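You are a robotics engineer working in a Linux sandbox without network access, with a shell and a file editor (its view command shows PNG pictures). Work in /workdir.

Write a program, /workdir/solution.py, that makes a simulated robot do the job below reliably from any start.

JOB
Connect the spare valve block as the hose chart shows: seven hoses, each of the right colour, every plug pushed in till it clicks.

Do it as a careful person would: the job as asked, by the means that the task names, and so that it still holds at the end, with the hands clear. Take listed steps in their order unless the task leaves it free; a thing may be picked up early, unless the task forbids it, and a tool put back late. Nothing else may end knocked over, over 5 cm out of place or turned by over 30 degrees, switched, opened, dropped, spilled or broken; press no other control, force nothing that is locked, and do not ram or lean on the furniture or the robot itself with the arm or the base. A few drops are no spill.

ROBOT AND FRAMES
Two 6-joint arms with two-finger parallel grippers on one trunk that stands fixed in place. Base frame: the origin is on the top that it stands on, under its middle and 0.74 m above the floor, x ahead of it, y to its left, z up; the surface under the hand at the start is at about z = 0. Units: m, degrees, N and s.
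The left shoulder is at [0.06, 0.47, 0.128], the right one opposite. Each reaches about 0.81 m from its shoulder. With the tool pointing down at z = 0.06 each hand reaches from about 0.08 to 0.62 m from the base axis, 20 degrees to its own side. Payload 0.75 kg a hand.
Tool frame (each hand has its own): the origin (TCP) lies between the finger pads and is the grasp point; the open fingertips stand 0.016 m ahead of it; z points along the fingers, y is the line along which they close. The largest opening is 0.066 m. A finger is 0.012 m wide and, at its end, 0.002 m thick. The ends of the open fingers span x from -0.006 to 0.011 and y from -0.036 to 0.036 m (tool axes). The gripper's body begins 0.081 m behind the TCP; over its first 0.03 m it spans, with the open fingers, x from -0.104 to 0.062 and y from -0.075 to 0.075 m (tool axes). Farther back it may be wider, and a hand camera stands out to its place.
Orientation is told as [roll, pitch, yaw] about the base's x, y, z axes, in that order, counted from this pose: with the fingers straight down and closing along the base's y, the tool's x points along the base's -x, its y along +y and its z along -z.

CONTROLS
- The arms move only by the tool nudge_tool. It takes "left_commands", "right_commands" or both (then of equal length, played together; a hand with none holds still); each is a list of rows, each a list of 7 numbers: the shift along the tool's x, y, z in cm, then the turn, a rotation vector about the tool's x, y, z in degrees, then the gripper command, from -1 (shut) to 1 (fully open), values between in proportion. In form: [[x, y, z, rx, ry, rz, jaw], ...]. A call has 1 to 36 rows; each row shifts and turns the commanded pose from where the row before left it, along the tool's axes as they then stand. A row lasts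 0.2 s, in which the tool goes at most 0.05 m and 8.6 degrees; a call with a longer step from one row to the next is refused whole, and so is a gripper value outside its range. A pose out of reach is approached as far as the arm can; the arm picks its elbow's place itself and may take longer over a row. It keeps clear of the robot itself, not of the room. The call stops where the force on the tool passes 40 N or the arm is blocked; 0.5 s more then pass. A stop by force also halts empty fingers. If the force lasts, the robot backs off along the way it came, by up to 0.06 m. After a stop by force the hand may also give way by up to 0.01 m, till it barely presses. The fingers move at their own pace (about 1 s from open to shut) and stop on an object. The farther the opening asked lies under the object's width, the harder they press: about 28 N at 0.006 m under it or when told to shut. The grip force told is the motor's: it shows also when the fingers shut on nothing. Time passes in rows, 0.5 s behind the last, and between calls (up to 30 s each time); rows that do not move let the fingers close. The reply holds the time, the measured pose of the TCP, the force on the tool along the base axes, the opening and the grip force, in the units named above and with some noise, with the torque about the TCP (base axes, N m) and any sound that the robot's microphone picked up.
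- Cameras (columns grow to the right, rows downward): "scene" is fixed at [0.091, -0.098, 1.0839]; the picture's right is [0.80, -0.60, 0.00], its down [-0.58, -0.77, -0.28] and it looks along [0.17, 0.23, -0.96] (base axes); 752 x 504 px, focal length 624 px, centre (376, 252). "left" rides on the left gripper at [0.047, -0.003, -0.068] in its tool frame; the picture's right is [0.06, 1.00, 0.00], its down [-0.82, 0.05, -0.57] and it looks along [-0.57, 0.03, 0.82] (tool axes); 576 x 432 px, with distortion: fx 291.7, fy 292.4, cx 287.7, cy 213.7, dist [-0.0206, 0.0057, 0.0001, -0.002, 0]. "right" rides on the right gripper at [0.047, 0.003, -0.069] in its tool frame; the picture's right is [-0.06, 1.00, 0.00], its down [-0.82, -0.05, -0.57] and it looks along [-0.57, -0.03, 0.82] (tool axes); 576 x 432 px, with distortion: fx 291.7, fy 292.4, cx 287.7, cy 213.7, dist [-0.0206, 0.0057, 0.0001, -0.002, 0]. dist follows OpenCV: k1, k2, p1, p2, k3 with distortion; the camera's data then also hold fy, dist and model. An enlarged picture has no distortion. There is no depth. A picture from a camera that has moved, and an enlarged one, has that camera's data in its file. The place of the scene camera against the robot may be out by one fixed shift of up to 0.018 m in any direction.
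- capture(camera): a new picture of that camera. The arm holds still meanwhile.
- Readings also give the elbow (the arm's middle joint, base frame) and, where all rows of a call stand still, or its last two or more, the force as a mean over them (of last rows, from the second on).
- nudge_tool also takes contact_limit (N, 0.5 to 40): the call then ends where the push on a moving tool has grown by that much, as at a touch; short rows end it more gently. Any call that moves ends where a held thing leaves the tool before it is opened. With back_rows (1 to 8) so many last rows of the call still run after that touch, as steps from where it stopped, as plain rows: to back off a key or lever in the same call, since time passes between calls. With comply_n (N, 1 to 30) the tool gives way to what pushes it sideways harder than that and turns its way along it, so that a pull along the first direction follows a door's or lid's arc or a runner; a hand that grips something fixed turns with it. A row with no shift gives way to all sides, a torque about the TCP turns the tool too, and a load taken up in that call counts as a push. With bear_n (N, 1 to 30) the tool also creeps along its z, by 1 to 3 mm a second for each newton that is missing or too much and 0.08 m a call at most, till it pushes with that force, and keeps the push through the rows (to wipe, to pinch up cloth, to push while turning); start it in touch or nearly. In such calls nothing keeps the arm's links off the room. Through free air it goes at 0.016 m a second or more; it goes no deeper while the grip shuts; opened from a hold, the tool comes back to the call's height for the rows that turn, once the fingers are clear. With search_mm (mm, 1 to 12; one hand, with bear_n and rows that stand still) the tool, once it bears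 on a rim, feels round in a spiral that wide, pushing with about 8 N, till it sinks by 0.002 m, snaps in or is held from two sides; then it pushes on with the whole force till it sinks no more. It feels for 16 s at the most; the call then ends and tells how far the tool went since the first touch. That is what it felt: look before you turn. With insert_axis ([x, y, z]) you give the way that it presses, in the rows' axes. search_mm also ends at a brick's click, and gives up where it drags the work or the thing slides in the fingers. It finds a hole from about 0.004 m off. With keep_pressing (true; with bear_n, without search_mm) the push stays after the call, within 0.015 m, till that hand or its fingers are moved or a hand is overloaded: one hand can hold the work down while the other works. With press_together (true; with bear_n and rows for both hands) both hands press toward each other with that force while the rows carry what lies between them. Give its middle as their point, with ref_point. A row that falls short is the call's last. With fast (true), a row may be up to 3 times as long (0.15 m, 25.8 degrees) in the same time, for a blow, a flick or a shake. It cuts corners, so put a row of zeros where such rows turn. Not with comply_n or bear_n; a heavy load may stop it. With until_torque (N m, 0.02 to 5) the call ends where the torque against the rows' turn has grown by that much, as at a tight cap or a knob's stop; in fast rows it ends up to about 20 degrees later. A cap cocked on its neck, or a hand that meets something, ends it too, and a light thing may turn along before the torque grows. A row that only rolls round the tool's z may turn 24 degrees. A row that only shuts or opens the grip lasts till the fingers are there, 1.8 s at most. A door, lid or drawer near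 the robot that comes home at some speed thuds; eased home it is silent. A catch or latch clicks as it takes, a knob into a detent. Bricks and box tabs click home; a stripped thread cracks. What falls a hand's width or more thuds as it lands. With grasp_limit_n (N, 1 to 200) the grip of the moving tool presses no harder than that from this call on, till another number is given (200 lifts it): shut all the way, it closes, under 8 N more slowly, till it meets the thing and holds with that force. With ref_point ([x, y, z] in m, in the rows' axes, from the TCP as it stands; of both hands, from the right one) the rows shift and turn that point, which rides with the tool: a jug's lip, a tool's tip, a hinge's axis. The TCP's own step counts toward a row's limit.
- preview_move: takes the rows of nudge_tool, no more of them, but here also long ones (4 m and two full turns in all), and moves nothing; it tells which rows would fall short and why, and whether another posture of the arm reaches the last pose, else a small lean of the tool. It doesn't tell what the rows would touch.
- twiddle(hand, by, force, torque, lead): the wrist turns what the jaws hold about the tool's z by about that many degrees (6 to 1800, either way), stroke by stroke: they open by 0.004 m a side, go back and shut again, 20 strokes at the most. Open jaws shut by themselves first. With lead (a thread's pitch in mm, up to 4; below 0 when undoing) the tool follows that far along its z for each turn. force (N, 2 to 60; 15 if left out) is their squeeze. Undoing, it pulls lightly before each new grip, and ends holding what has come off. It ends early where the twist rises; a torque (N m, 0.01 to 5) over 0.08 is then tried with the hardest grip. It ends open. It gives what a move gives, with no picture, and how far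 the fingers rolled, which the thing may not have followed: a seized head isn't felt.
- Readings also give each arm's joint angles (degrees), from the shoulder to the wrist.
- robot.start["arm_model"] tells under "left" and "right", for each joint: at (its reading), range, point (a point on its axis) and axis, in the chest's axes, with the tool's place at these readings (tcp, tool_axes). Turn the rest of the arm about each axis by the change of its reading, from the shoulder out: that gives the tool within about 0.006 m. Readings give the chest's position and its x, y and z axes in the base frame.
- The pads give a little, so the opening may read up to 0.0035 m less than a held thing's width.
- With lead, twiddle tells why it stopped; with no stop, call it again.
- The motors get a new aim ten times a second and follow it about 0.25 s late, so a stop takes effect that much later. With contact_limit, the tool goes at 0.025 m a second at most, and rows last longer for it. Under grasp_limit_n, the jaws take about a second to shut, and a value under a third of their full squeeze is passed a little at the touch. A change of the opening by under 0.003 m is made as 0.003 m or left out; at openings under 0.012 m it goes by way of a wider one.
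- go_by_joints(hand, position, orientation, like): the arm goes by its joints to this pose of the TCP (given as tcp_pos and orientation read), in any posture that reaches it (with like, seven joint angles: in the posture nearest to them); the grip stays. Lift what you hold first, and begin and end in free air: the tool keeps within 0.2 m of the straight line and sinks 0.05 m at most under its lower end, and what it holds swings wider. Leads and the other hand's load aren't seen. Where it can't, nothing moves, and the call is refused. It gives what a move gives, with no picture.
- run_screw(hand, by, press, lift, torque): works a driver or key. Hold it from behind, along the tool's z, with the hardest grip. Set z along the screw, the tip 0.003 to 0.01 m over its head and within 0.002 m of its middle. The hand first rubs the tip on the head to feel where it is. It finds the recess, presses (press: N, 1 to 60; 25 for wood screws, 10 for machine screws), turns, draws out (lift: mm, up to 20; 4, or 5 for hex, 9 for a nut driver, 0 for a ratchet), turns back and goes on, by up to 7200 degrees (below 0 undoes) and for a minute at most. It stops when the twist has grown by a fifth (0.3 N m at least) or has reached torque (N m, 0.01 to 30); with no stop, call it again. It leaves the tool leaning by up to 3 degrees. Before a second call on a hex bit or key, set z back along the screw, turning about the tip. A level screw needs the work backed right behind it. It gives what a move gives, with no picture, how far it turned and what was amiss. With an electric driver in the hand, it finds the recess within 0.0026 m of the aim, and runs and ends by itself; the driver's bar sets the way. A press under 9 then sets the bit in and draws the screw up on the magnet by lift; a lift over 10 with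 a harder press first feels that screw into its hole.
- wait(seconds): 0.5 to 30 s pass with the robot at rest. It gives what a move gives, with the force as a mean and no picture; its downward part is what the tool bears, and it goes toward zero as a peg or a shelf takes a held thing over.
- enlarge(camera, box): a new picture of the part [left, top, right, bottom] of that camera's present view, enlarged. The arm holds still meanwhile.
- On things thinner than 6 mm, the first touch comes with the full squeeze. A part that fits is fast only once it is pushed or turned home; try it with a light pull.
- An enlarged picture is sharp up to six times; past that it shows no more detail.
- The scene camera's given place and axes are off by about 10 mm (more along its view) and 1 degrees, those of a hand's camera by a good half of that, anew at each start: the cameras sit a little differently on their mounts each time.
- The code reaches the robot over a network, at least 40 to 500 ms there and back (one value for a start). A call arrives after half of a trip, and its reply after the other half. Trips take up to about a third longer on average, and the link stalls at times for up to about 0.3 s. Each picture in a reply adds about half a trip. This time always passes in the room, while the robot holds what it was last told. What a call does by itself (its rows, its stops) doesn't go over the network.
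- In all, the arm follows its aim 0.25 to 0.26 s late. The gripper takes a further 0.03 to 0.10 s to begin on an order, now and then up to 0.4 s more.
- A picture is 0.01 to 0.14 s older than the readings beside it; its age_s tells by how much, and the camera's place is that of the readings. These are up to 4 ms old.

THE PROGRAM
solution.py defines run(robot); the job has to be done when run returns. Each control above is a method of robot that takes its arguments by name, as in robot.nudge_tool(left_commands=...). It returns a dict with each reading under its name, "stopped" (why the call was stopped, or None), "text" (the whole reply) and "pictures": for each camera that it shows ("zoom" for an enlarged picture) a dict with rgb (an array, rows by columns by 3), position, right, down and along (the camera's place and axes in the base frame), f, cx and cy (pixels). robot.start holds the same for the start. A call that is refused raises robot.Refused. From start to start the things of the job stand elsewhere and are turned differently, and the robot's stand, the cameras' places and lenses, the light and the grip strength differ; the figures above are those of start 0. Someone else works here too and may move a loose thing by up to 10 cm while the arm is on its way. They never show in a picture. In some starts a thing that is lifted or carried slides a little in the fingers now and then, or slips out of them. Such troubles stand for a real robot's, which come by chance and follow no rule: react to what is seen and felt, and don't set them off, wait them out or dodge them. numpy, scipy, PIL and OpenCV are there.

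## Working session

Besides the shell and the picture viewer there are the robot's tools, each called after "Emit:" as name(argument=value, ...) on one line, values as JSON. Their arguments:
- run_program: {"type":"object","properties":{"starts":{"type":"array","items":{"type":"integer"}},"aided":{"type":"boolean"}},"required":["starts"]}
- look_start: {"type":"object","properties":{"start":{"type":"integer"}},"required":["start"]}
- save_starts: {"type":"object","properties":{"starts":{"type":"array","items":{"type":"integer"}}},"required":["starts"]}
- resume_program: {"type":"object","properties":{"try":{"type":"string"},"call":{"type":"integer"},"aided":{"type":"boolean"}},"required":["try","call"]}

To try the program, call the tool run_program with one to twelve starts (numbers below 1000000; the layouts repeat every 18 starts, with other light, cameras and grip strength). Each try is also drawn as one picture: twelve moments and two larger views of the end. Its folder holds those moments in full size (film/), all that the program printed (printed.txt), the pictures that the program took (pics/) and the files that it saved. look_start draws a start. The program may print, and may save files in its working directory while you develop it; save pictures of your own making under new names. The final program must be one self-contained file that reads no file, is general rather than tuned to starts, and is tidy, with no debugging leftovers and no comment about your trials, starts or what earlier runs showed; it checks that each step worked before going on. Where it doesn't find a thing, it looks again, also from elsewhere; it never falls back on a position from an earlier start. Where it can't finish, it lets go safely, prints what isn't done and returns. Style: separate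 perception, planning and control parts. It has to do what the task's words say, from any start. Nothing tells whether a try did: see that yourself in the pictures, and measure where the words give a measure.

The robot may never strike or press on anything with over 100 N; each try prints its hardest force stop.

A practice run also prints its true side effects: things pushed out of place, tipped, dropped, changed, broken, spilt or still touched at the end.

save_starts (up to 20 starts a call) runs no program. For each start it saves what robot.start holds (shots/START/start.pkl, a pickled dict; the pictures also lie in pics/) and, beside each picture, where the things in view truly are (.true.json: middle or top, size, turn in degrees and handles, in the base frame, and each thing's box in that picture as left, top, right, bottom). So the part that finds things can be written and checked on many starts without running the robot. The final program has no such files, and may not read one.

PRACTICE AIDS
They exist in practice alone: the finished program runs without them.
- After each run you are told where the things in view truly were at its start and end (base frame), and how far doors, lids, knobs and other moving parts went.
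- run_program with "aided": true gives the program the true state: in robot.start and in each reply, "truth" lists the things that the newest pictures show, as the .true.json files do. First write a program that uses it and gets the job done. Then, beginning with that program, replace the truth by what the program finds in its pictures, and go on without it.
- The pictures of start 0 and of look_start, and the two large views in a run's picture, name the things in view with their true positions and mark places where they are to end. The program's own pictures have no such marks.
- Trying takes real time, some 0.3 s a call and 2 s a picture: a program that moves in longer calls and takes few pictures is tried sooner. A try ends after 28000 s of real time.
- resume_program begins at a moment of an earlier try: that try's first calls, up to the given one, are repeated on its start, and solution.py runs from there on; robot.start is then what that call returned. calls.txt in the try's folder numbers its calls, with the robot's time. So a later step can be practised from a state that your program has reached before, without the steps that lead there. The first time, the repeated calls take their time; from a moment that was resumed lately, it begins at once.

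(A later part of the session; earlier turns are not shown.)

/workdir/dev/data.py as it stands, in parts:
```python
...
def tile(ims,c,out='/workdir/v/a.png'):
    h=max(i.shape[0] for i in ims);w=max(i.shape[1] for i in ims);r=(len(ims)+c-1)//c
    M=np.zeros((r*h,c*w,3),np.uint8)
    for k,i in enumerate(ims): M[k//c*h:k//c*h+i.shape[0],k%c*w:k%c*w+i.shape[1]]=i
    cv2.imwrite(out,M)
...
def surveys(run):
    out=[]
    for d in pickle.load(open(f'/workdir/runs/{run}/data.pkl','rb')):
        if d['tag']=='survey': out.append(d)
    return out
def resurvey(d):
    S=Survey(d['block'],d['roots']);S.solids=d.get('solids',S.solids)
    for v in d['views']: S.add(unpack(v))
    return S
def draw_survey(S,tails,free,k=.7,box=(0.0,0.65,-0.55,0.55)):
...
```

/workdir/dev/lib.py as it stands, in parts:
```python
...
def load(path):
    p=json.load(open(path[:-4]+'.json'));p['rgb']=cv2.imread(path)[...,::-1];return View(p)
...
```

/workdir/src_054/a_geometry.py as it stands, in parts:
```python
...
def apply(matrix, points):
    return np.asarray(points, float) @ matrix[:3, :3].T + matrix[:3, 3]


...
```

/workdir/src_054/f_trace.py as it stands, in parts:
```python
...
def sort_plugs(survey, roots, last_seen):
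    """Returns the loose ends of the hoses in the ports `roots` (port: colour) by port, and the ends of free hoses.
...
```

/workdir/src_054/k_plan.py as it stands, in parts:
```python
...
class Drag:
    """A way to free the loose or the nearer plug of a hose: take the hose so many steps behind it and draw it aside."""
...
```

Emit:
run_program(starts=[79,80,81,82,83,84,85,86,87,88,89,90])

```text
start 79: the program ran to its end; ended at 1468 s after 1101 calls; force stops 12, the hardest at 40 N; side effects: none; picture: runs/055_start79/film.png
truly, at the start (base frame, m): blue air hose middle [0.36, 0.415, 0.004]; hose plug middle [0.219, 0.4, 0.007], turned -84.0 degrees; hose plug middle [0.5, 0.43, 0.007], turned -84.0 degrees; blue air hose middle [0.52, 0.395, 0.004]; hose plug middle [0.383, 0.361, 0.007], turned -76.0 degrees; hose plug middle [0.657, 0.43, 0.007], turned -76.0 degrees; blue air hose middle [0.397, 0.325, 0.004]; hose plug middle [0.257, 0.343, 0.007], turned -97.0 degrees; hose plug middle [0.537, 0.306, 0.007], turned -98.0 degrees; blue air hose middle [0.352, 0.236, 0.004]; hose plug middle [0.213, 0.21, 0.007], turned -79.0 degrees; hose plug middle [0.49, 0.263, 0.007], turned -79.0 degrees; black air hose middle [0.339, -0.083, 0.004]; hose plug middle [0.199, -0.069, 0.007], turned -96.0 degrees; hose plug middle [0.479, -0.098, 0.007], turned -96.0 degrees; black air hose middle [0.406, -0.122, 0.004]
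truly, at the end (base frame, m): blue air hose middle [0.356, 0.145, 0.067]; hose plug middle [0.399, 0.187, 0.034], turned 90.0 degrees; hose plug middle [0.454, 0.119, 0.1], turned -90.0 degrees; blue air hose middle [0.356, 0.112, 0.071]; hose plug middle [0.399, 0.12, 0.034], turned 88.0 degrees; hose plug middle [0.454, 0.085, 0.1], turned -90.0 degrees; blue air hose middle [0.358, 0.157, 0.074]; hose plug middle [0.399, 0.153, 0.034], turned 92.0 degrees; hose plug middle [0.453, 0.187, 0.1], turned 86.0 degrees; blue air hose middle [0.357, 0.113, 0.075]; hose plug middle [0.399, 0.085, 0.034], turned 89.0 degrees; hose plug middle [0.454, 0.153, 0.1], turned -90.0 degrees; black air hose middle [0.355, 0.018, 0.07]; hose plug middle [0.399, 0.051, 0.034], turned 92.0 degrees; hose plug middle [0.454, -0.017, 0.1], turned -90.0 degrees; black air hose middle [0.355, 0.048, 0.071]
   (test drop) 3 [209. 193. 270.] gap 0.0
port 3: dropped
   (test drop) 2 [248. 187. 269.] gap 0.0
port 2: dropped
   (test drop) 1 [240. 397.  99.] gap 0.0
port 1: dropped
   (test drop) 6 [ 313. -124.  274.] gap 0.0
port 6: dropped
lifting the hand: the right arm cannot reach [ 0.292 -0.148  0.314]
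port B: the fingers did not get down to their place
Done: 1-C blue, 2-A blue, 3-D blue, 4-B blue, 5-G black, 6-E black, 7-F red.

start 80: the program ran to its end; ended at 1707 s after 1100 calls; force stops 8, the hardest at 40 N; side effects: none; picture: runs/055_start80/film.png
truly, at the start (base frame, m): blue air hose middle [0.453, 0.32, 0.004]; hose plug middle [0.313, 0.309, 0.007], turned -85.0 degrees; hose plug middle [0.594, 0.331, 0.007], turned -85.0 degrees; blue air hose middle [0.444, 0.271, 0.004]; hose plug middle [0.305, 0.25, 0.007], turned -81.0 degrees; hose plug middle [0.584, 0.293, 0.007], turned -81.0 degrees; blue air hose middle [0.409, 0.198, 0.004]; hose plug middle [0.268, 0.193, 0.007], turned -88.0 degrees; hose plug middle [0.55, 0.204, 0.007], turned -88.0 degrees; blue air hose middle [0.393, 0.145, 0.004]; hose plug middle [0.252, 0.146, 0.007], turned -90.0 degrees; hose plug middle [0.534, 0.143, 0.007], turned -91.0 degrees; black air hose middle [0.462, -0.162, 0.042]; hose plug middle [0.341, -0.104, 0.025], turned 92.0 degrees; hose plug middle [0.587, -0.215, 0.009], turned 44.0 degrees; black air hose middle [0.37, -0.197, 0.006]
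truly, at the end (base frame, m): blue air hose middle [0.356, 0.042, 0.067]; hose plug middle [0.399, 0.087, 0.034], turned 90.0 degrees; hose plug middle [0.454, 0.019, 0.1], turned -89.0 degrees; blue air hose middle [0.354, 0.065, 0.071]; hose plug middle [0.399, 0.053, 0.034], turned 89.0 degrees; hose plug middle [0.453, 0.087, 0.1], turned -90.0 degrees; blue air hose middle [0.355, -0.011, 0.071]; hose plug middle [0.399, 0.019, 0.034], turned 89.0 degrees; hose plug middle [0.454, -0.016, 0.1], turned -88.0 degrees; blue air hose middle [0.355, 0.02, 0.068]; hose plug middle [0.453, 0.053, 0.1], turned 90.0 degrees; hose plug middle [0.399, -0.015, 0.034], turned -93.0 degrees; black air hose middle [0.355, -0.058, 0.076]; hose plug middle [0.399, -0.083, 0.034], turned -89.0 degrees; hose plug middle [0.454, -0.049, 0.1], turned 90.0 degrees; black air hose middle [0.355, -0.087, 0.071]
   (test drop) 4 [244. -14. 266.] gap 0.0
port 4: dropped
   (test drop) 3 [294. 194. 212.] gap 0.0
port 3: dropped
port 3: stopped in row 6 (left hand): the held thing left the tool; the commanded pose is now the measured one
port 1: stopped in row 6 (left hand): the held thing left the tool; the commanded pose is now the measured one
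   (test drop) 7 [237. -94. 270.] gap 0.0
port 7: dropped
   (test drop) G [199. -64.  92.] gap 0.0
port G: dropped
port C: the fingers did not get down to their place
   (test drop) B [306.  49. 145.] gap 0.0
port B: dropped
   (test drop) A [201.  82. 109.] gap 0.0
port A: dropped
port A: stopped in row 5 (left hand): the held thing left the tool; the commanded pose is now the measured one
Done: 1-C blue, 2-A blue, 3-D blue, 4-B blue, 5-G black, 6-E black, 7-F red.

start 81: the program ran to its end; ended at 1591 s after 1023 calls; force stops 10, the hardest at 40 N; side effects: none; picture: runs/055_start81/film.png
truly, at the start (base frame, m): blue air hose middle [0.507, 0.316, 0.004]; hose plug middle [0.371, 0.356, 0.007], turned -107.0 degrees; hose plug middle [0.642, 0.276, 0.007], turned -107.0 degrees; blue air hose middle [0.409, 0.248, 0.004]; hose plug middle [0.268, 0.243, 0.007], turned -88.0 degrees; hose plug middle [0.55, 0.253, 0.007], turned -88.0 degrees; blue air hose middle [0.503, 0.174, 0.004]; hose plug middle [0.364, 0.156, 0.007], turned -85.0 degrees; hose plug middle [0.641, 0.204, 0.007], turned -75.0 degrees; blue air hose middle [0.404, 0.13, 0.004]; hose plug middle [0.265, 0.109, 0.007], turned -84.0 degrees; hose plug middle [0.542, 0.159, 0.007], turned -76.0 degrees; black air hose middle [0.382, -0.16, 0.004]; hose plug middle [0.243, -0.14, 0.007], turned -98.0 degrees; hose plug middle [0.522, -0.18, 0.007], turned -98.0 degrees; black air hose middle [0.405, -0.221, 0.004]
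truly, at the end (base frame, m): blue air hose middle [0.356, 0.042, 0.066]; hose plug middle [0.454, 0.019, 0.1], turned 90.0 degrees; hose plug middle [0.399, 0.087, 0.034], turned -90.0 degrees; blue air hose middle [0.355, -0.009, 0.071]; hose plug middle [0.399, 0.019, 0.034], turned 89.0 degrees; hose plug middle [0.454, -0.015, 0.1], turned -88.0 degrees; blue air hose middle [0.355, 0.065, 0.072]; hose plug middle [0.399, 0.053, 0.034], turned 89.0 degrees; hose plug middle [0.454, 0.087, 0.1], turned -90.0 degrees; blue air hose middle [0.356, 0.016, 0.07]; hose plug middle [0.399, -0.015, 0.034], turned 89.0 degrees; hose plug middle [0.454, 0.053, 0.1], turned -90.0 degrees; black air hose middle [0.355, -0.055, 0.074]; hose plug middle [0.399, -0.083, 0.034], turned 90.0 degrees; hose plug middle [0.454, -0.049, 0.1], turned -91.0 degrees; black air hose middle [0.356, -0.083, 0.073]
   (test drop) 2 [275. 346. 268.] gap 0.0
port 2: dropped
port 2: the arm fell short of a pose
   (test drop) 5 [ 230. -110.  270.] gap 0.0
port 5: dropped
   (test drop) F [288. -71. 145.] gap 0.0126
port F: dropped
   (test drop) G [ 258. -109.  140.] gap 0.0126
port G: dropped
   (test drop) C [338.  19. 141.] gap 0.0
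port C: dropped
   (test drop) A [297.  80. 146.] gap 0.0
port A: dropped
Done: 1-C blue, 2-A blue, 3-D blue, 4-B blue, 5-G black, 6-E black, 7-F red.

start 82: the program ran to its end; ended at 1525 s after 1169 calls; force stops 11, the hardest at 40 N; side effects: none; picture: runs/055_start82/film.png
truly, at the start (base frame, m): blue air hose middle [0.376, 0.277, 0.004]; hose plug middle [0.239, 0.242, 0.007], turned -76.0 degrees; hose plug middle [0.513, 0.311, 0.007], turned -76.0 degrees; blue air hose middle [0.29, 0.171, 0.004]; hose plug middle [0.155, 0.129, 0.007], turned -72.0 degrees; hose plug middle [0.424, 0.214, 0.007], turned -72.0 degrees; blue air hose middle [0.518, 0.166, 0.004]; hose plug middle [0.38, 0.133, 0.007], turned -77.0 degrees; hose plug middle [0.655, 0.198, 0.007], turned -77.0 degrees; blue air hose middle [0.392, 0.098, 0.004]; hose plug middle [0.252, 0.083, 0.007], turned -84.0 degrees; hose plug middle [0.532, 0.114, 0.007], turned -84.0 degrees; black air hose middle [0.376, -0.201, 0.004]; hose plug middle [0.241, -0.16, 0.007], turned -107.0 degrees; hose plug middle [0.511, -0.243, 0.007], turned -107.0 degrees; black air hose middle [0.312, -0.231, 0.004]
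truly, at the end (base frame, m): blue air hose middle [0.356, -0.008, 0.067]; hose plug middle [0.399, 0.037, 0.034], turned 90.0 degrees; hose plug middle [0.454, -0.031, 0.1], turned -90.0 degrees; blue air hose middle [0.354, 0.016, 0.072]; hose plug middle [0.454, 0.037, 0.101], turned 92.0 degrees; hose plug middle [0.399, 0.003, 0.034], turned -91.0 degrees; blue air hose middle [0.355, -0.059, 0.073]; hose plug middle [0.399, -0.031, 0.034], turned 90.0 degrees; hose plug middle [0.454, -0.065, 0.1], turned -90.0 degrees; blue air hose middle [0.356, -0.034, 0.071]; hose plug middle [0.399, -0.065, 0.034], turned 89.0 degrees; hose plug middle [0.454, 0.003, 0.1], turned -90.0 degrees; black air hose middle [0.355, -0.134, 0.07]; hose plug middle [0.399, -0.099, 0.034], turned 91.0 degrees; hose plug middle [0.454, -0.167, 0.1], turned -91.0 degrees; black air hose middle [0.354, -0.105, 0.073]
   (test drop) 4 [249.  72. 267.] gap 0.0
port 4: dropped
port 3: the fingers did not get down to their place
   (test drop) 2 [401. 205.  81.] gap 0.0
port 2: dropped
   (test drop) 1 [282. 256. 272.] gap 0.0
port 1: dropped
   (test drop) E [ 182. -154.   84.] gap 0.0
port E: dropped
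   (test drop) G [ 156. -113.   59.] gap 0.0
port G: dropped
   (test drop) D [219.  21. 102.] gap 0.0
port D: dropped
   (test drop) C [235.  91. 122.] gap 0.0
port C: dropped
port B: the left arm cannot reach [ 0.15  -0.134  0.063]
port B: the left arm cannot reach [ 0.148 -0.135  0.063]
port B: the left arm cannot reach [ 0.144 -0.136  0.063]
port B: the left arm cannot reach [ 0.147 -0.135  0.063]
   (test drop) A [196.  62.  80.] gap 0.0
port A: dropped
Done: 1-C blue, 2-A blue, 3-D blue, 4-B blue, 5-G black, 6-E black, 7-F red.

start 83: the program ran to its end; ended at 1188 s after 955 calls; force stops 12, the hardest at 40 N; side effects: none; picture: runs/055_start83/film.png
truly, at the start (base frame, m): blue air hose middle [0.433, 0.348, 0.004]; hose plug middle [0.293, 0.358, 0.007], turned -94.0 degrees; hose plug middle [0.574, 0.337, 0.007], turned -94.0 degrees; blue air hose middle [0.463, 0.26, 0.004]; hose plug middle [0.322, 0.246, 0.007], turned -84.0 degrees; hose plug middle [0.603, 0.273, 0.007], turned -85.0 degrees; blue air hose middle [0.421, 0.219, 0.004]; hose plug middle [0.281, 0.205, 0.007], turned -84.0 degrees; hose plug middle [0.561, 0.233, 0.007], turned -84.0 degrees; blue air hose middle [0.338, 0.157, 0.004]; hose plug middle [0.197, 0.146, 0.007], turned -86.0 degrees; hose plug middle [0.478, 0.168, 0.007], turned -86.0 degrees; black air hose middle [0.309, -0.174, 0.004]; hose plug middle [0.17, -0.145, 0.007], turned -102.0 degrees; hose plug middle [0.447, -0.203, 0.007], turned -102.0 degrees; black air hose middle [0.479, -0.236, 0.004]
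truly, at the end (base frame, m): blue air hose middle [0.356, 0.043, 0.067]; hose plug middle [0.399, 0.087, 0.034], turned 90.0 degrees; hose plug middle [0.454, 0.019, 0.1], turned -89.0 degrees; blue air hose middle [0.355, 0.065, 0.072]; hose plug middle [0.399, 0.053, 0.034], turned 90.0 degrees; hose plug middle [0.454, 0.087, 0.1], turned -90.0 degrees; blue air hose middle [0.355, -0.009, 0.072]; hose plug middle [0.399, 0.019, 0.034], turned 89.0 degrees; hose plug middle [0.454, -0.015, 0.1], turned -90.0 degrees; blue air hose middle [0.355, 0.017, 0.07]; hose plug middle [0.399, -0.015, 0.034], turned 89.0 degrees; hose plug middle [0.454, 0.053, 0.1], turned -96.0 degrees; black air hose middle [0.355, -0.084, 0.071]; hose plug middle [0.399, -0.049, 0.034], turned 91.0 degrees; hose plug middle [0.454, -0.117, 0.1], turned -91.0 degrees; black air hose middle [0.354, -0.054, 0.074]
   (test drop) 2 [230. 168. 271.] gap 0.0
port 2: dropped
   (test drop) 1 [322. 359. 187.] gap 0.0
port 1: dropped
   (test drop) 5 [ 186. -150.  128.] gap 0.0
port 5: dropped
   (test drop) C [292.  26. 146.] gap 0.0
port C: dropped
Done: 1-C blue, 2-A blue, 3-D blue, 4-B blue, 5-G black, 6-E black, 7-F red.

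start 84: the program ran to its end; ended at 1453 s after 1127 calls; force stops 12, the hardest at 40 N; side effects: none; picture: runs/055_start84/film.png
truly, at the start (base frame, m): blue air hose middle [0.32, 0.312, 0.004]; hose plug middle [0.193, 0.25, 0.007], turned -64.0 degrees; hose plug middle [0.447, 0.373, 0.007], turned -64.0 degrees; blue air hose middle [0.471, 0.266, 0.004]; hose plug middle [0.33, 0.265, 0.007], turned -90.0 degrees; hose plug middle [0.612, 0.266, 0.007], turned -90.0 degrees; blue air hose middle [0.426, 0.213, 0.004]; hose plug middle [0.285, 0.213, 0.007], turned -90.0 degrees; hose plug middle [0.567, 0.213, 0.007], turned -90.0 degrees; blue air hose middle [0.366, 0.182, 0.004]; hose plug middle [0.227, 0.206, 0.007], turned -100.0 degrees; hose plug middle [0.505, 0.158, 0.007], turned -100.0 degrees; black air hose middle [0.351, -0.178, 0.006]; hose plug middle [0.226, -0.114, 0.007], turned -119.0 degrees; hose plug middle [0.477, -0.243, 0.007], turned -115.0 degrees; black air hose middle [0.396, -0.182, 0.004]
truly, at the end (base frame, m): blue air hose middle [0.356, 0.042, 0.067]; hose plug middle [0.399, 0.087, 0.034], turned 90.0 degrees; hose plug middle [0.454, 0.019, 0.1], turned -89.0 degrees; blue air hose middle [0.355, 0.065, 0.071]; hose plug middle [0.399, 0.053, 0.034], turned 88.0 degrees; hose plug middle [0.454, 0.087, 0.1], turned -89.0 degrees; blue air hose middle [0.355, -0.008, 0.071]; hose plug middle [0.398, 0.019, 0.034], turned 89.0 degrees; hose plug middle [0.454, -0.015, 0.1], turned -90.0 degrees; blue air hose middle [0.355, 0.016, 0.07]; hose plug middle [0.398, -0.015, 0.034], turned 88.0 degrees; hose plug middle [0.453, 0.053, 0.1], turned -89.0 degrees; black air hose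 middle [0.355, -0.087, 0.071]; hose plug middle [0.399, -0.05, 0.034], turned 91.0 degrees; hose plug middle [0.454, -0.117, 0.1], turned 89.0 degrees; black air hose middle [0.355, -0.054, 0.07]
   (test drop) 7 [ 273. -249.   71.] gap 0.0
port 7: dropped
   (test drop) E [ 208. -118.   97.] gap 0.0
port E: dropped
port E: no plug was found that the hand can take
port E: no plug was found that the hand can take
   (test drop) F [ 214. -157.  106.] gap 0.0
port F: dropped
   (test drop) D [214.  56. 107.] gap 0.0
port D: dropped
   (test drop) C [213. 132. 104.] gap 0.0
port C: dropped
   (test drop) B [190.   1.  84.] gap 0.0
port B: dropped
Done: 1-C blue, 2-A blue, 3-D blue, 4-B blue, 5-G black, 6-E black, 7-F red.

start 85: the program ran to its end; ended at 1518 s after 1007 calls; force stops 9, the hardest at 40 N; side effects: none; picture: runs/055_start85/film.png
truly, at the start (base frame, m): blue air hose middle [0.344, 0.263, 0.004]; hose plug middle [0.203, 0.256, 0.007], turned -87.0 degrees; hose plug middle [0.484, 0.27, 0.007], turned -87.0 degrees; blue air hose middle [0.505, 0.253, 0.004]; hose plug middle [0.366, 0.23, 0.007], turned -81.0 degrees; hose plug middle [0.645, 0.275, 0.007], turned -81.0 degrees; blue air hose middle [0.431, 0.227, 0.004]; hose plug middle [0.291, 0.21, 0.007], turned -83.0 degrees; hose plug middle [0.571, 0.244, 0.007], turned -83.0 degrees; blue air hose middle [0.352, 0.179, 0.004]; hose plug middle [0.211, 0.18, 0.007], turned -90.0 degrees; hose plug middle [0.493, 0.179, 0.007], turned -90.0 degrees; black air hose middle [0.333, -0.152, 0.004]; hose plug middle [0.199, -0.11, 0.007], turned -107.0 degrees; hose plug middle [0.468, -0.194, 0.007], turned -107.0 degrees; black air hose middle [0.349,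 -0.234, 0.004]
truly, at the end (base frame, m): blue air hose middle [0.356, 0.041, 0.066]; hose plug middle [0.399, 0.087, 0.034], turned 90.0 degrees; hose plug middle [0.454, 0.019, 0.1], turned -90.0 degrees; blue air hose middle [0.354, 0.069, 0.072]; hose plug middle [0.454, 0.088, 0.1], turned -92.0 degrees; hose plug middle [0.399, 0.054, 0.034], turned -89.0 degrees; blue air hose middle [0.354, -0.008, 0.072]; hose plug middle [0.399, 0.019, 0.034], turned 89.0 degrees; hose plug middle [0.453, -0.015, 0.1], turned -89.0 degrees; blue air hose middle [0.356, 0.023, 0.069]; hose plug middle [0.399, -0.015, 0.034], turned 89.0 degrees; hose plug middle [0.454, 0.053, 0.1], turned -89.0 degrees; black air hose middle [0.355, -0.083, 0.069]; hose plug middle [0.399, -0.049, 0.034], turned 91.0 degrees; hose plug middle [0.454, -0.116, 0.1], turned -91.0 degrees; black air hose middle [0.355, -0.053, 0.07]
   (test drop) 2 [255.  90. 271.] gap 0.0
port 2: dropped
   (test drop) 7 [ 305. -147.  154.] gap 0.0
port 7: dropped
   (test drop) F [350. -94. 137.] gap 0.0127
port F: dropped
   (test drop) G [246. -73. 135.] gap 0.0
port G: dropped
   (test drop) D [310. -34. 144.] gap 0.0
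port D: dropped
   (test drop) B [348.  42. 138.] gap 0.0
port B: dropped
Done: 1-C blue, 2-A blue, 3-D blue, 4-B blue, 5-G black, 6-E black, 7-F red.

start 86: the program ran to its end; ended at 1466 s after 1143 calls; force stops 11, the hardest at 40 N; side effects: none; picture: runs/055_start86/film.png
truly, at the start (base frame, m): blue air hose middle [0.524, 0.232, 0.004]; hose plug middle [0.383, 0.227, 0.007], turned -88.0 degrees; hose plug middle [0.665, 0.236, 0.007], turned -88.0 degrees; blue air hose middle [0.394, 0.265, 0.004]; hose plug middle [0.253, 0.266, 0.007], turned -90.0 degrees; hose plug middle [0.535, 0.265, 0.007], turned -90.0 degrees; blue air hose middle [0.356, 0.207, 0.004]; hose plug middle [0.215, 0.211, 0.007], turned -92.0 degrees; hose plug middle [0.497, 0.203, 0.007], turned -92.0 degrees; blue air hose middle [0.316, 0.142, 0.004]; hose plug middle [0.175, 0.135, 0.007], turned -87.0 degrees; hose plug middle [0.457, 0.149, 0.007], turned -87.0 degrees; black air hose middle [0.382, -0.176, 0.004]; hose plug middle [0.242, -0.167, 0.007], turned -94.0 degrees; hose plug middle [0.523, -0.186, 0.007], turned -94.0 degrees; black air hose middle [0.391, -0.245, 0.004]
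truly, at the end (base frame, m): blue air hose middle [0.355, 0.064, 0.071]; hose plug middle [0.399, 0.053, 0.034], turned 89.0 degrees; hose plug middle [0.454, 0.087, 0.1], turned -90.0 degrees; blue air hose middle [0.356, 0.042, 0.066]; hose plug middle [0.399, 0.087, 0.034], turned 90.0 degrees; hose plug middle [0.454, 0.019, 0.1], turned -89.0 degrees; blue air hose middle [0.355, -0.008, 0.073]; hose plug middle [0.399, 0.019, 0.034], turned 89.0 degrees; hose plug middle [0.454, -0.015, 0.1], turned -90.0 degrees; blue air hose middle [0.355, 0.016, 0.07]; hose plug middle [0.399, -0.015, 0.034], turned 89.0 degrees; hose plug middle [0.454, 0.053, 0.1], turned -88.0 degrees; black air hose middle [0.356, -0.081, 0.072]; hose plug middle [0.454, -0.117, 0.1], turned 91.0 degrees; hose plug middle [0.399, -0.049, 0.034], turned -89.0 degrees; black air hose middle [0.354, -0.054, 0.072]
   (test drop) 1 [286. 269. 241.] gap 0.0
port 1: dropped
   (test drop) 5 [250. -67. 220.] gap 0.0
port 5: dropped
   (test drop) 6 [ 273. -248.  156.] gap 0.0
port 6: dropped
   (test drop) G [228. -67. 119.] gap 0.0
port G: dropped
   (test drop) D [257.  23. 143.] gap 0.0127
port D: dropped
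   (test drop) C [218. 130. 117.] gap 0.0
port C: dropped
   (test drop) B [189.  14.  83.] gap 0.0
port B: dropped
   (test drop) A [286.  80. 147.] gap 0.0
port A: dropped
Done: 1-C blue, 2-A blue, 3-D blue, 4-B blue, 5-G black, 6-E black, 7-F red.

start 87: the program ran to its end; ended at 1442 s after 964 calls; force stops 14, the hardest at 40 N; side effects: none; picture: runs/055_start87/film.png
truly, at the start (base frame, m): blue air hose middle [0.524, 0.337, 0.004]; hose plug middle [0.395, 0.28, 0.007], turned -66.0 degrees; hose plug middle [0.652, 0.395, 0.007], turned -66.0 degrees; blue air hose middle [0.429, 0.262, 0.004]; hose plug middle [0.288, 0.267, 0.007], turned -92.0 degrees; hose plug middle [0.57, 0.258, 0.007], turned -92.0 degrees; blue air hose middle [0.347, 0.18, 0.004]; hose plug middle [0.206, 0.167, 0.007], turned -85.0 degrees; hose plug middle [0.487, 0.192, 0.007], turned -85.0 degrees; blue air hose middle [0.407, 0.142, 0.004]; hose plug middle [0.266, 0.144, 0.007], turned -91.0 degrees; hose plug middle [0.548, 0.139, 0.007], turned -91.0 degrees; black air hose middle [0.388, -0.183, 0.004]; hose plug middle [0.247, -0.177, 0.007], turned -93.0 degrees; hose plug middle [0.529, -0.192, 0.007], turned -93.0 degrees; black air hose middle [0.387, -0.29, 0.016]
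truly, at the end (base frame, m): blue air hose middle [0.356, 0.041, 0.065]; hose plug middle [0.399, 0.087, 0.034], turned 90.0 degrees; hose plug middle [0.454, 0.019, 0.1], turned -89.0 degrees; blue air hose middle [0.355, 0.065, 0.07]; hose plug middle [0.399, 0.053, 0.034], turned 89.0 degrees; hose plug middle [0.454, 0.087, 0.1], turned -90.0 degrees; blue air hose middle [0.355, -0.011, 0.069]; hose plug middle [0.399, 0.019, 0.034], turned 90.0 degrees; hose plug middle [0.454, -0.015, 0.1], turned -90.0 degrees; blue air hose middle [0.356, 0.025, 0.069]; hose plug middle [0.399, -0.015, 0.034], turned 89.0 degrees; hose plug middle [0.454, 0.053, 0.1], turned -91.0 degrees; black air hose middle [0.355, -0.084, 0.07]; hose plug middle [0.399, -0.049, 0.034], turned 91.0 degrees; hose plug middle [0.454, -0.117, 0.1], turned -91.0 degrees; black air hose middle [0.355, -0.054, 0.074]
   (test drop) E [ 176. -104.   80.] gap 0.0
port E: dropped
   (test drop) G [249. -76. 137.] gap 0.0
port G: dropped
   (test drop) D [301. -14. 142.] gap 0.013
port D: dropped
   (test drop) B [336.  55. 141.] gap 0.0
port B: dropped
Done: 1-C blue, 2-A blue, 3-D blue, 4-B blue, 5-G black, 6-E black, 7-F red.

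start 88: the program ran to its end; ended at 1259 s after 954 calls; force stops 15, the hardest at 40 N; side effects: none; picture: runs/055_start88/film.png
truly, at the start (base frame, m): blue air hose middle [0.288, 0.302, 0.004]; hose plug middle [0.148, 0.318, 0.007], turned -96.0 degrees; hose plug middle [0.428, 0.286, 0.007], turned -97.0 degrees; blue air hose middle [0.335, 0.182, 0.008]; hose plug middle [0.195, 0.196, 0.007], turned -97.0 degrees; hose plug middle [0.476, 0.174, 0.008], turned -91.0 degrees; blue air hose middle [0.417, 0.182, 0.006]; hose plug middle [0.291, 0.118, 0.008], turned -63.0 degrees; hose plug middle [0.542, 0.246, 0.007], turned -63.0 degrees; blue air hose middle [0.39, 0.151, 0.004]; hose plug middle [0.25, 0.133, 0.007], turned -83.0 degrees; hose plug middle [0.529, 0.17, 0.007], turned -82.0 degrees; black air hose middle [0.376, -0.182, 0.004]; hose plug middle [0.236, -0.172, 0.007], turned -95.0 degrees; hose plug middle [0.517, -0.194, 0.007], turned -95.0 degrees; black air hose middle [0.407, -0.234, 0.004]
truly, at the end (base frame, m): blue air hose middle [0.356, 0.043, 0.066]; hose plug middle [0.399, 0.087, 0.034], turned 90.0 degrees; hose plug middle [0.454, 0.019, 0.1], turned -91.0 degrees; blue air hose middle [0.355, 0.064, 0.07]; hose plug middle [0.399, 0.053, 0.034], turned 89.0 degrees; hose plug middle [0.454, 0.087, 0.1], turned -90.0 degrees; blue air hose middle [0.355, -0.01, 0.072]; hose plug middle [0.399, 0.019, 0.034], turned 89.0 degrees; hose plug middle [0.454, -0.015, 0.1], turned -89.0 degrees; blue air hose middle [0.355, 0.017, 0.069]; hose plug middle [0.399, -0.015, 0.034], turned 89.0 degrees; hose plug middle [0.453, 0.053, 0.1], turned -92.0 degrees; black air hose middle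 [0.355, -0.084, 0.069]; hose plug middle [0.399, -0.049, 0.034], turned 91.0 degrees; hose plug middle [0.454, -0.117, 0.1], turned -90.0 degrees; black air hose middle [0.356, -0.052, 0.069]
   (test drop) 2 [202. 202.  75.] gap 0.0
port 2: dropped
   (test drop) E [301. -39. 142.] gap 0.0127
port E: dropped
   (test drop) B [186.  17.  83.] gap 0.0
port B: dropped
Done: 1-C blue, 2-A blue, 3-D blue, 4-B blue, 5-G black, 6-E black, 7-F red.

start 89: the program ran to its end; ended at 1309 s after 959 calls; force stops 11, the hardest at 40 N; side effects: none; picture: runs/055_start89/film.png
truly, at the start (base frame, m): blue air hose middle [0.499, 0.307, 0.004]; hose plug middle [0.358, 0.299, 0.007], turned -86.0 degrees; hose plug middle [0.64, 0.316, 0.007], turned -87.0 degrees; blue air hose middle [0.408, 0.267, 0.004]; hose plug middle [0.267, 0.264, 0.007], turned -89.0 degrees; hose plug middle [0.549, 0.271, 0.007], turned -89.0 degrees; blue air hose middle [0.478, 0.216, 0.004]; hose plug middle [0.34, 0.187, 0.007], turned -78.0 degrees; hose plug middle [0.616, 0.245, 0.007], turned -78.0 degrees; blue air hose middle [0.396, 0.132, 0.004]; hose plug middle [0.256, 0.115, 0.007], turned -83.0 degrees; hose plug middle [0.536, 0.149, 0.007], turned -83.0 degrees; black air hose middle [0.349, -0.197, 0.004]; hose plug middle [0.209, -0.209, 0.007], turned -85.0 degrees; hose plug middle [0.49, -0.185, 0.007], turned -85.0 degrees; black air hose middle [0.488, -0.241, 0.004]
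truly, at the end (base frame, m): blue air hose middle [0.356, 0.042, 0.067]; hose plug middle [0.399, 0.087, 0.034], turned 90.0 degrees; hose plug middle [0.454, 0.019, 0.1], turned -89.0 degrees; blue air hose middle [0.355, 0.065, 0.072]; hose plug middle [0.399, 0.053, 0.034], turned 89.0 degrees; hose plug middle [0.454, 0.087, 0.1], turned -90.0 degrees; blue air hose middle [0.355, -0.008, 0.073]; hose plug middle [0.399, 0.019, 0.034], turned 89.0 degrees; hose plug middle [0.454, -0.015, 0.1], turned -89.0 degrees; blue air hose middle [0.355, 0.018, 0.07]; hose plug middle [0.399, -0.014, 0.034], turned 89.0 degrees; hose plug middle [0.454, 0.053, 0.1], turned -90.0 degrees; black air hose middle [0.355, -0.084, 0.07]; hose plug middle [0.399, -0.049, 0.034], turned 91.0 degrees; hose plug middle [0.454, -0.117, 0.1], turned -91.0 degrees; black air hose middle [0.355, -0.053, 0.07]
   (test drop) 3 [230. 134. 271.] gap 0.0
port 3: dropped
   (test drop) 1 [379. 305. 185.] gap 0.0
port 1: dropped
   (test drop) 5 [ 221. -210.  126.] gap 0.0
port 5: dropped
   (test drop) 6 [ 386. -234.  270.] gap 0.0
port 6: dropped
lifting the hand: the right arm cannot reach [ 0.386 -0.239  0.292]
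   (test drop) D [310. -14. 139.] gap 0.0127
port D: dropped
Done: 1-C blue, 2-A blue, 3-D blue, 4-B blue, 5-G black, 6-E black, 7-F red.

start 90: the program ran to its end; ended at 1366 s after 1014 calls; force stops 13, the hardest at 40 N; side effects: none; picture: runs/055_start90/film.png
truly, at the start (base frame, m): blue air hose middle [0.329, 0.375, 0.004]; hose plug middle [0.192, 0.409, 0.007], turned -104.0 degrees; blue air hose middle [0.306, 0.305, 0.004]; hose plug middle [0.167, 0.329, 0.007], turned -100.0 degrees; hose plug middle [0.445, 0.282, 0.007], turned -100.0 degrees; blue air hose middle [0.351, 0.256, 0.004]; hose plug middle [0.21, 0.269, 0.007], turned -95.0 degrees; hose plug middle [0.491, 0.244, 0.007], turned -95.0 degrees; blue air hose middle [0.341, 0.187, 0.004]; hose plug middle [0.201, 0.173, 0.007], turned -84.0 degrees; hose plug middle [0.482, 0.201, 0.007], turned -84.0 degrees; black air hose middle [0.479, -0.163, 0.004]; hose plug middle [0.341, -0.134, 0.007], turned -103.0 degrees; hose plug middle [0.618, -0.182, 0.007], turned -95.0 degrees; black air hose middle [0.431, -0.104, 0.004]; hose plug middle [0.291, -0.096, 0.007], turned -98.0 degrees
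truly, at the end (base frame, m): blue air hose middle [0.356, 0.093, 0.066]; hose plug middle [0.399, 0.137, 0.034], turned 90.0 degrees; hose plug middle [0.454, 0.069, 0.1], turned -90.0 degrees; blue air hose middle [0.355, 0.113, 0.071]; hose plug middle [0.399, 0.103, 0.034], turned 90.0 degrees; hose plug middle [0.454, 0.137, 0.1], turned -90.0 degrees; blue air hose middle [0.355, 0.04, 0.072]; hose plug middle [0.453, 0.035, 0.1], turned -88.0 degrees; blue air hose middle [0.356, 0.067, 0.072]; hose plug middle [0.454, 0.103, 0.1], turned -88.0 degrees; black air hose middle [0.353, -0.01, 0.073]; hose plug middle [0.454, 0.001, 0.1], turned 92.0 degrees; cable grommet middle [0.239, -0.41, 0.027], turned -90.0 degrees; rail thumb nut middle [0.286, -0.385, 0.027], turned -90.0 degrees; rail spacer middle [0.286, -0.435, 0.024], turned -90.0 degrees; cable grommet middle [0.239, -0.31, 0.027], turned -90.0 degrees
   (test drop) 3 [241. 244. 270.] gap 0.0
port 3: dropped
   (test drop) 5 [246. -19. 272.] gap 0.0
port 5: dropped
   (test drop) G [345. -75. 142.] gap 0.0
port G: dropped
port D: the plug's outline was not found at the port
   (test drop) A [214. 126. 106.] gap 0.0
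port A: dropped
Done: 1-C blue, 2-A blue, 3-D blue, 4-B blue, 5-G black, 6-E black, 7-F red.
```

```bash
cd /workdir; cat runs/055_start*/printed.txt | grep -c "test drop"; for s in 82; do awk '/== C home/{f=1} f' runs/055_start$s/detail.txt | grep -v "press\|creep\|ring\| fit q\|tip " | cut -c1-170 | head -50; done; echo; awk '/== 7 home/{f=1} f' runs/055_start84/detail.txt | grep -v "press\|creep\|ring\| fit q\|tip " | cut -c1-220 | head -26; echo; grep -B8 -A8 "fell short" runs/055_start81/detail.txt | grep -v "press\|ring\| fit q\|tip " | cut -c1-200
```

```text
64
== C home call 939 t 1212.5
  tails {'2': (138, 77, 158), '4': (139, -139, -158)} missing [] free 1
  chose blue [ 139.1 -138.7    7. ] -158 score 0.89
  loose [ 142.5 -136.6    7. ] [   0.    0. -158.] flat
  crowding 0.09
!! port B: the left arm cannot reach [ 0.15  -0.134  0.063]
== B FAILED call 949 t 1228.5
  tails {'2': (138, 77, 158), '4': (137, -139, -158)} missing [] free 1
  tails {'2': (138, 77, 158), '4': (137, -139, -158)} missing [] free 1
  chose blue [ 137.1 -138.9    7. ] -158 score 0.90
  loose [ 140.4 -138.1    7. ] [   0.    0. -158.] flat
  crowding 0.09
!! port B: the left arm cannot reach [ 0.148 -0.135  0.063]
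== B FAILED call 965 t 1252.4
  tails {'2': (137, 77, 158), '4': (138, -139, -158)} missing [] free 1
  tails {'2': (137, 77, 158), '4': (138, -139, -158)} missing [] free 1
  chose blue [ 138.3 -138.8    7. ] -158 score 0.89
  loose [ 136.9 -139.     7. ] [   0.    0. -158.] flat
  crowding 0.13
!! port B: the left arm cannot reach [ 0.144 -0.136  0.063]
== B FAILED call 981 t 1276.1
  tails {'2': (139, 76, 158), '4': (140, -138, -158)} missing [] free 1
  tails {'2': (139, 76, 158), '4': (140, -138, -158)} missing [] free 2
  chose blue [ 140.4 -137.9    7. ] -158 score 0.89
  loose [ 139.1 -138.5    7. ] [   0.    0. -158.] flat
  crowding 0.10
!! port B: the left arm cannot reach [ 0.147 -0.135  0.063]
== B FAILED call 997 t 1299.8
  tails {'2': (141, 75, 158), '4': (139, -139, -158)} missing [] free 1
  tails {'2': (141, 75, 158), '4': (139, -139, -158)} missing [] free 2
  chose DRAG [ 173.6 -124.     6. ] [-8.4 75.7  0. ]
  tails {'2': (139, 76, 158), '4': (127, -48, 172)} missing [] free 1
  chose blue [127.4 -47.9   7. ] 172 score 0.89
  loose [125.4 -45.9   7. ] [  0.   0. 172.] flat
  crowding 0.08
   stop: stopped in row 2 (left hand): the force on the tool passed its limit at 40 N (the readings are from after the 
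   stop: stopped in row 2 (left hand): the force on the tool passed its limit at 40 N (the readings are from after the 
== B home call 1088 t 1416.8
  tails {'2': (139, 77, 158)} missing [] free 0
  chose blue [138.9  76.7   7. ] 158 score 0.91
  loose [136.9  80.8   7. ] [  0.   0. 150.] flat
  crowding 0.10
!!    (test drop) A [196.  62.  80.] gap 0.0
!! port A: dropped
== A FAILED call 1111 t 1450.5
  tails {'2': (137, 68, 158)} missing [] free 0
  chose blue [137.3  67.6   7. ] 158 score 0.94
  loose [135.2  69.4   7. ] [  0.   0. 158.] flat
  crowding 0.12
   stop: stopped in row 2 (left hand): the force on the tool passed its limit at 40 N (the readings are from after the 

== 7 home call 474 t 608.8
  tails {'2': (137, 102, 158), '1': (141, 144, 158), '3': (137, 66, 158), '4': (133, 18, 165), '6': (131, -122, -173), '5': (130, -79, 180), '7': (130, -163, -173)} missing [] free 0
  chose black [ 130.8 -121.7    7. ] -173 score 0.87
  loose [ 127.1 -122.     7. ] [   0.    0. -172.] flat
  crowding 0.00
!!    (test drop) E [ 208. -118.   97.] gap 0.0
!! port E: dropped
== E FAILED call 497 t 641.2
  tails {'5': (129, -81, 180), '2': (139, 101, 158), '3': (135, 67, 158), '1': (141, 143, 158), '4': (135, 17, 165), '7': (129, -163, -173), '6': (126, -82, -173)} missing [] free 0
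  tails {'6': (123, -78, 172), '4': (134, 17, 165), '1': (142, 143, 158), '2': (139, 101, 158), '3': (135, 67, 158), '7': (125, -164, -173), '5': (126, -88, -155)} missing [] free 0
  chose DRAG [260.6 -94.1   6. ] [ 4.8 31.9  0. ]
  tails {'2': (139, 102, 158), '1': (141, 144, 158), '3': (137, 66, 158), '4': (133, 18, 165), '5': (131, -76, -173), '7': (129, -162, -173), '6': (128, -75, -173)} missing [] free 0
  tails {'2': (139, 102, 158), '1': (141, 144, 158), '3': (137, 66, 158), '4': (133, 18, 165), '5': (128, -76, -173), '7': (126, -164, -173), '6': (128, -76, -173)} missing [] free 0
!! port E: no plug was found that the hand can take
== E FAILED call 532 t 695.0
  tails {'2': (136, 103, 158), '3': (136, 67, 158), '1': (140, 145, 158), '5': (129, -77, -173), '4': (132, 19, 165), '7': (127, -165, -173), '6': (128, -76, -173)} missing [] free 0
  tails {'4': (132, 18, 165), '2': (136, 103, 158), '1': (140, 144, 158), '5': (127, -74, 180), '3': (136, 67, 158), '7': (128, -163, -173), '6': (128, -76, -173)} missing [] free 0
  chose DRAG [301.8 -90.    6. ] [  0.3 -15.2   0. ]
  tails {'2': (138, 102, 158), '3': (136, 66, 158), '1': (140, 144, 158), '4': (132, 18, 165), '6': (130, -76, -173), '7': (130, -163, -173), '5': (136, -62, 158)} missing [] free 0
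  tails {'1': (140, 145, 158), '2': (138, 102, 158), '4': (130, 19, 165), '3': (136, 66, 158), '7': (125, -164, -173), '5': (133, -74, 180), '6': (136, -61, 158)} missing [] free 0
!! port E: no plug was found that the hand can take
== E FAILED call 567 t 749.4
  tails {'2': (137, 102, 158), '3': (137, 66, 158), '1': (141, 144, 158), '4': (133, 18, 165), '7': (128, -163, -173), '6': (131, -76, -173), '5': (137, -62, 158)} missing [] free 0
  tails {'2': (137, 102, 158), '1': (141, 144, 158), '4': (133, 18, 165), '3': (137, 66, 158), '7': (128, -163, -173), '5': (131, -77, -173), '6': (137, -62, 158)} missing [] free 0
  chose DRAG [261.  -88.9   6. ] [ 3.6 23.2  0. ]
  tails {'2': (137, 103, 158), '3': (137, 67, 158), '1': (139, 145, 158), '5': (130, -75, 180), '4': (131, 19, 165), '7': (128, -163, -173), '6': (127, -77, -173)} missing [] free 0

  chose blue [145.2 369.    7. ] 172 score 0.90
  loose [145.2 371.2   7. ] [  0.   0. 172.] flat
  crowding 0.00
   stop: the arm fell short of a pose
!! port 2: the arm fell short of a pose
== 2 FAILED call 192 t 308.0
  tails {'3': (127, 66, 165), '4': (128, 20, 172)} missing [] free 3
  tails {'3': (127, 66, 165), '4': (125, 20, 172)} missing [] free 5
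  chose blue [367.7 155.5   7. ] -173 score 0.95
```

View /workdir/runs/055_start90/film.png

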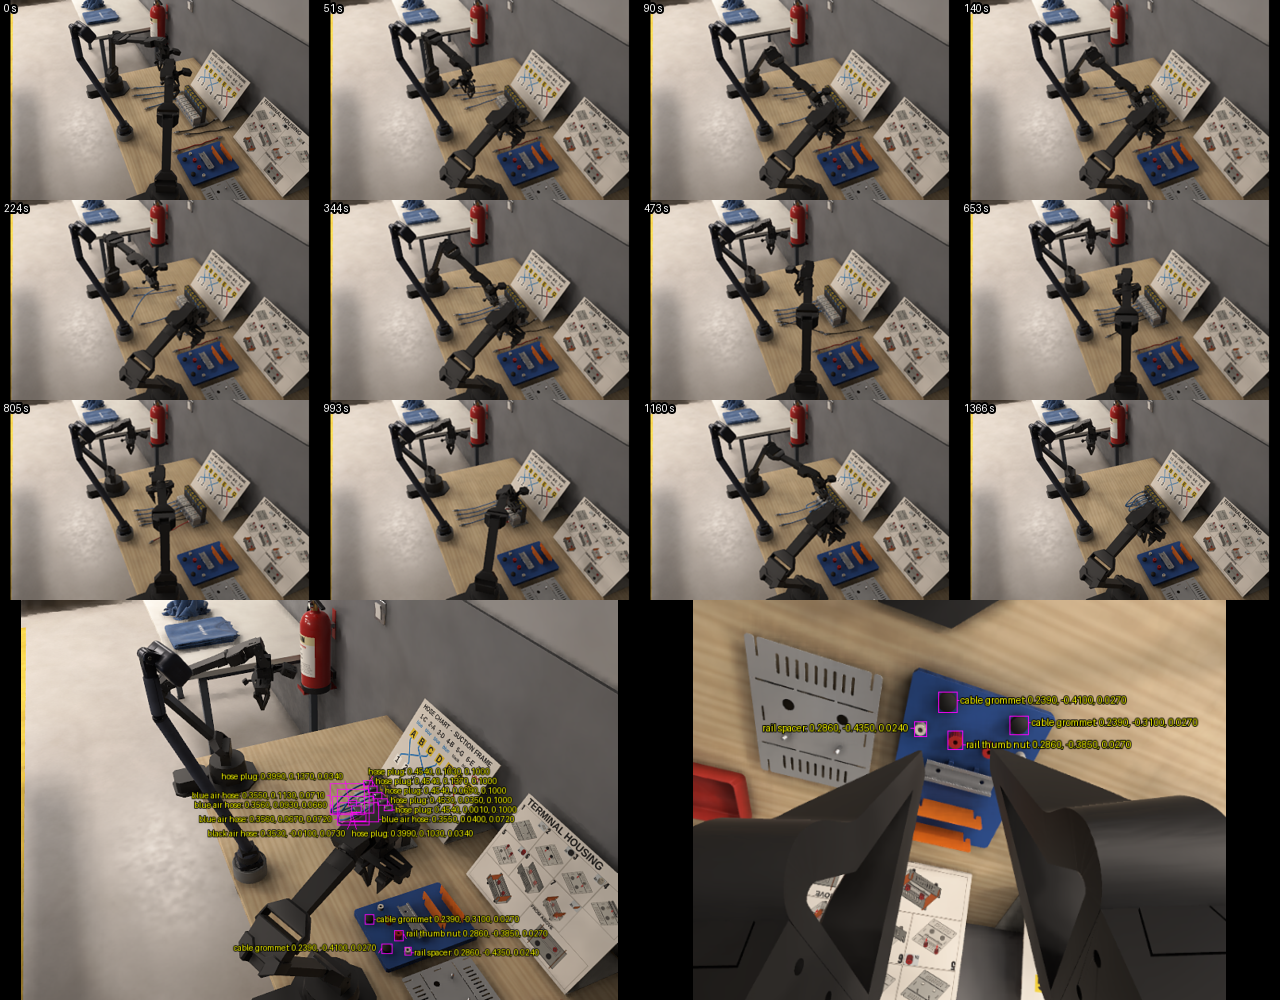

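```bash
cd /workdir; awk '/== 7 home/{f=1} f' runs/055_start84/detail.txt | grep -v "press\|creep\|ring\| fit q\|tip " | cut -c1-220 | sed -n 26,44p; cd dev; cat > t32.py <<'E'
from data import *
run=sys.argv[1];sign=int(sys.argv[2]);port=sys.argv[3]
D=[d for d in pickle.load(open(f'/workdir/runs/{run}/data.pkl','rb')) if d['tag']=='survey']
ims=[]
for n in map(int,sys.argv[4:]):
    d=D[n];S=resurvey(d);tails,free=sort_plugs(S,d['roots'],d['last'])
    box=(0.05,0.42,-0.30+d['block'][1,3],0.1+d['block'][1,3])
    im=draw_survey(S,tails,[(p,p.course) for p in tails.values() if p.score==0],1,box)
    x0,x1,y0,y1=box;px=lambda P:(int((y1-P[1])*1000),int((x1-P[0])*1000))
    if port in tails:
        ds=[Drag(S,tails[port],tails.values(),s,0,sign) for s in (3,6,11,15,20)]
        print(n,[round(float(g.cost),2) for g in ds])
        g=min(ds,key=lambda g:g.cost)
        cv2.arrowedLine(im,px(g.centre),px(apply(g.move,g.centre)),(255,0,255),2);cv2.circle(im,px(apply(g.move,tails[port].centre)),6,(255,0,255),2)
    cv2.putText(im,str(n),(5,20),0,0.6,(0,0,255),2)
    ims.append(cv2.resize(im,None,fx=1.25,fy=1.25))
tile(ims,3)
E
grep "^  tails\|DRAG" ../runs/055_start84/detail.txt | awk '/tails/{print n++": "substr($0,1,40)} /DRAG/{print}' | sed -n 8,30p
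```

```text
  tails {'2': (137, 103, 158), '3': (137, 67, 158), '1': (139, 145, 158), '5': (130, -75, 180), '4': (131, 19, 165), '7': (128, -163, -173), '6': (127, -77, -173)} missing [] free 0
  tails {'1': (141, 144, 158), '2': (137, 103, 158), '4': (131, 18, 165), '3': (137, 67, 158), '5': (130, -75, 180), '7': (127, -163, -173), '6': (134, -21, 142)} missing [] free 0
  chose black [133.7 -21.5   7. ] 142 score 0.62
  loose [140.4 -26.3   7. ] [  0.   0. 142.] flat
  crowding 0.00
   stop: stopped in row 2 (right hand): the force on the tool passed its limit at 40 N (the readings are from after the
== E home call 658 t 864.2
  tails {'2': (136, 103, 158), '3': (136, 67, 158), '1': (140, 145, 158), '4': (132, 19, 165), '5': (131, -75, 180), '7': (129, -163, -173)} missing [] free 0
  chose red [ 129.3 -162.8    7. ] -173 score 0.84
  loose [ 128.2 -165.     7. ] [   0.    0. -165.] flat
  crowding 0.00
!!    (test drop) F [ 214. -157.  106.] gap 0.0
!! port F: dropped
== F FAILED call 681 t 896.9
  tails {'3': (136, 67, 158), '2': (136, 103, 158), '1': (142, 143, 158), '4': (132, 19, 165), '7': (126, -111, 165), '5': (128, -77, 180)} missing [] free 0
  chose red [ 126.4 -111.2    7. ] 165 score 0.87
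  loose [ 126.  -110.3    7. ] [  0.   0. 165.] flat
  crowding 0.01
   stop: stopped in row 2 (right hand): the force on the tool passed its limit at 40 N (the readings are from after the
7:   tails {'3': (134, 67, 158), '2': (136,
8:   tails {'2': (137, 102, 158), '1': (141
9:   tails {'5': (129, -81, 180), '2': (139
10:   tails {'6': (123, -78, 172), '4': (134
  chose DRAG [260.6 -94.1   6. ] [ 4.8 31.9  0. ]
11:   tails {'2': (139, 102, 158), '1': (141
12:   tails {'2': (139, 102, 158), '1': (141
13:   tails {'2': (136, 103, 158), '3': (136
14:   tails {'4': (132, 18, 165), '2': (136,
  chose DRAG [301.8 -90.    6. ] [  0.3 -15.2   0. ]
15:   tails {'2': (138, 102, 158), '3': (136
16:   tails {'1': (140, 145, 158), '2': (138
17:   tails {'2': (137, 102, 158), '3': (137
18:   tails {'2': (137, 102, 158), '1': (141
  chose DRAG [261.  -88.9   6. ] [ 3.6 23.2  0. ]
19:   tails {'2': (137, 103, 158), '3': (137
20:   tails {'1': (141, 144, 158), '2': (137
21:   tails {'2': (136, 103, 158), '3': (136
22:   tails {'3': (136, 67, 158), '2': (136,
23:   tails {'2': (137, 103, 158), '3': (137
24:   tails {'2': (131, 106, 165), '1': (135
25:   tails {'4': (124, 2, 172), '1': (133, 
26:   tails {'4': (125, 3, 172), '2': (130, 
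```

```bash
cd /workdir/dev; python t32.py 055_start84 -1 6 10 12 14 16 18 20
```

```text
10 [6.72, 6.84, 5.31, 4.2, 4.4]
12 [6.72, 6.84, 7.04, 5.11, 4.4]
14 [6.72, 6.85, 7.04, 4.68, 4.4]
16 [6.72, 6.84, 7.53, 4.2, 4.4]
18 [6.72, 6.84, 7.5, 4.2, 4.4]
20 [3.72, 6.13, 7.04, 5.17, 4.4]
```

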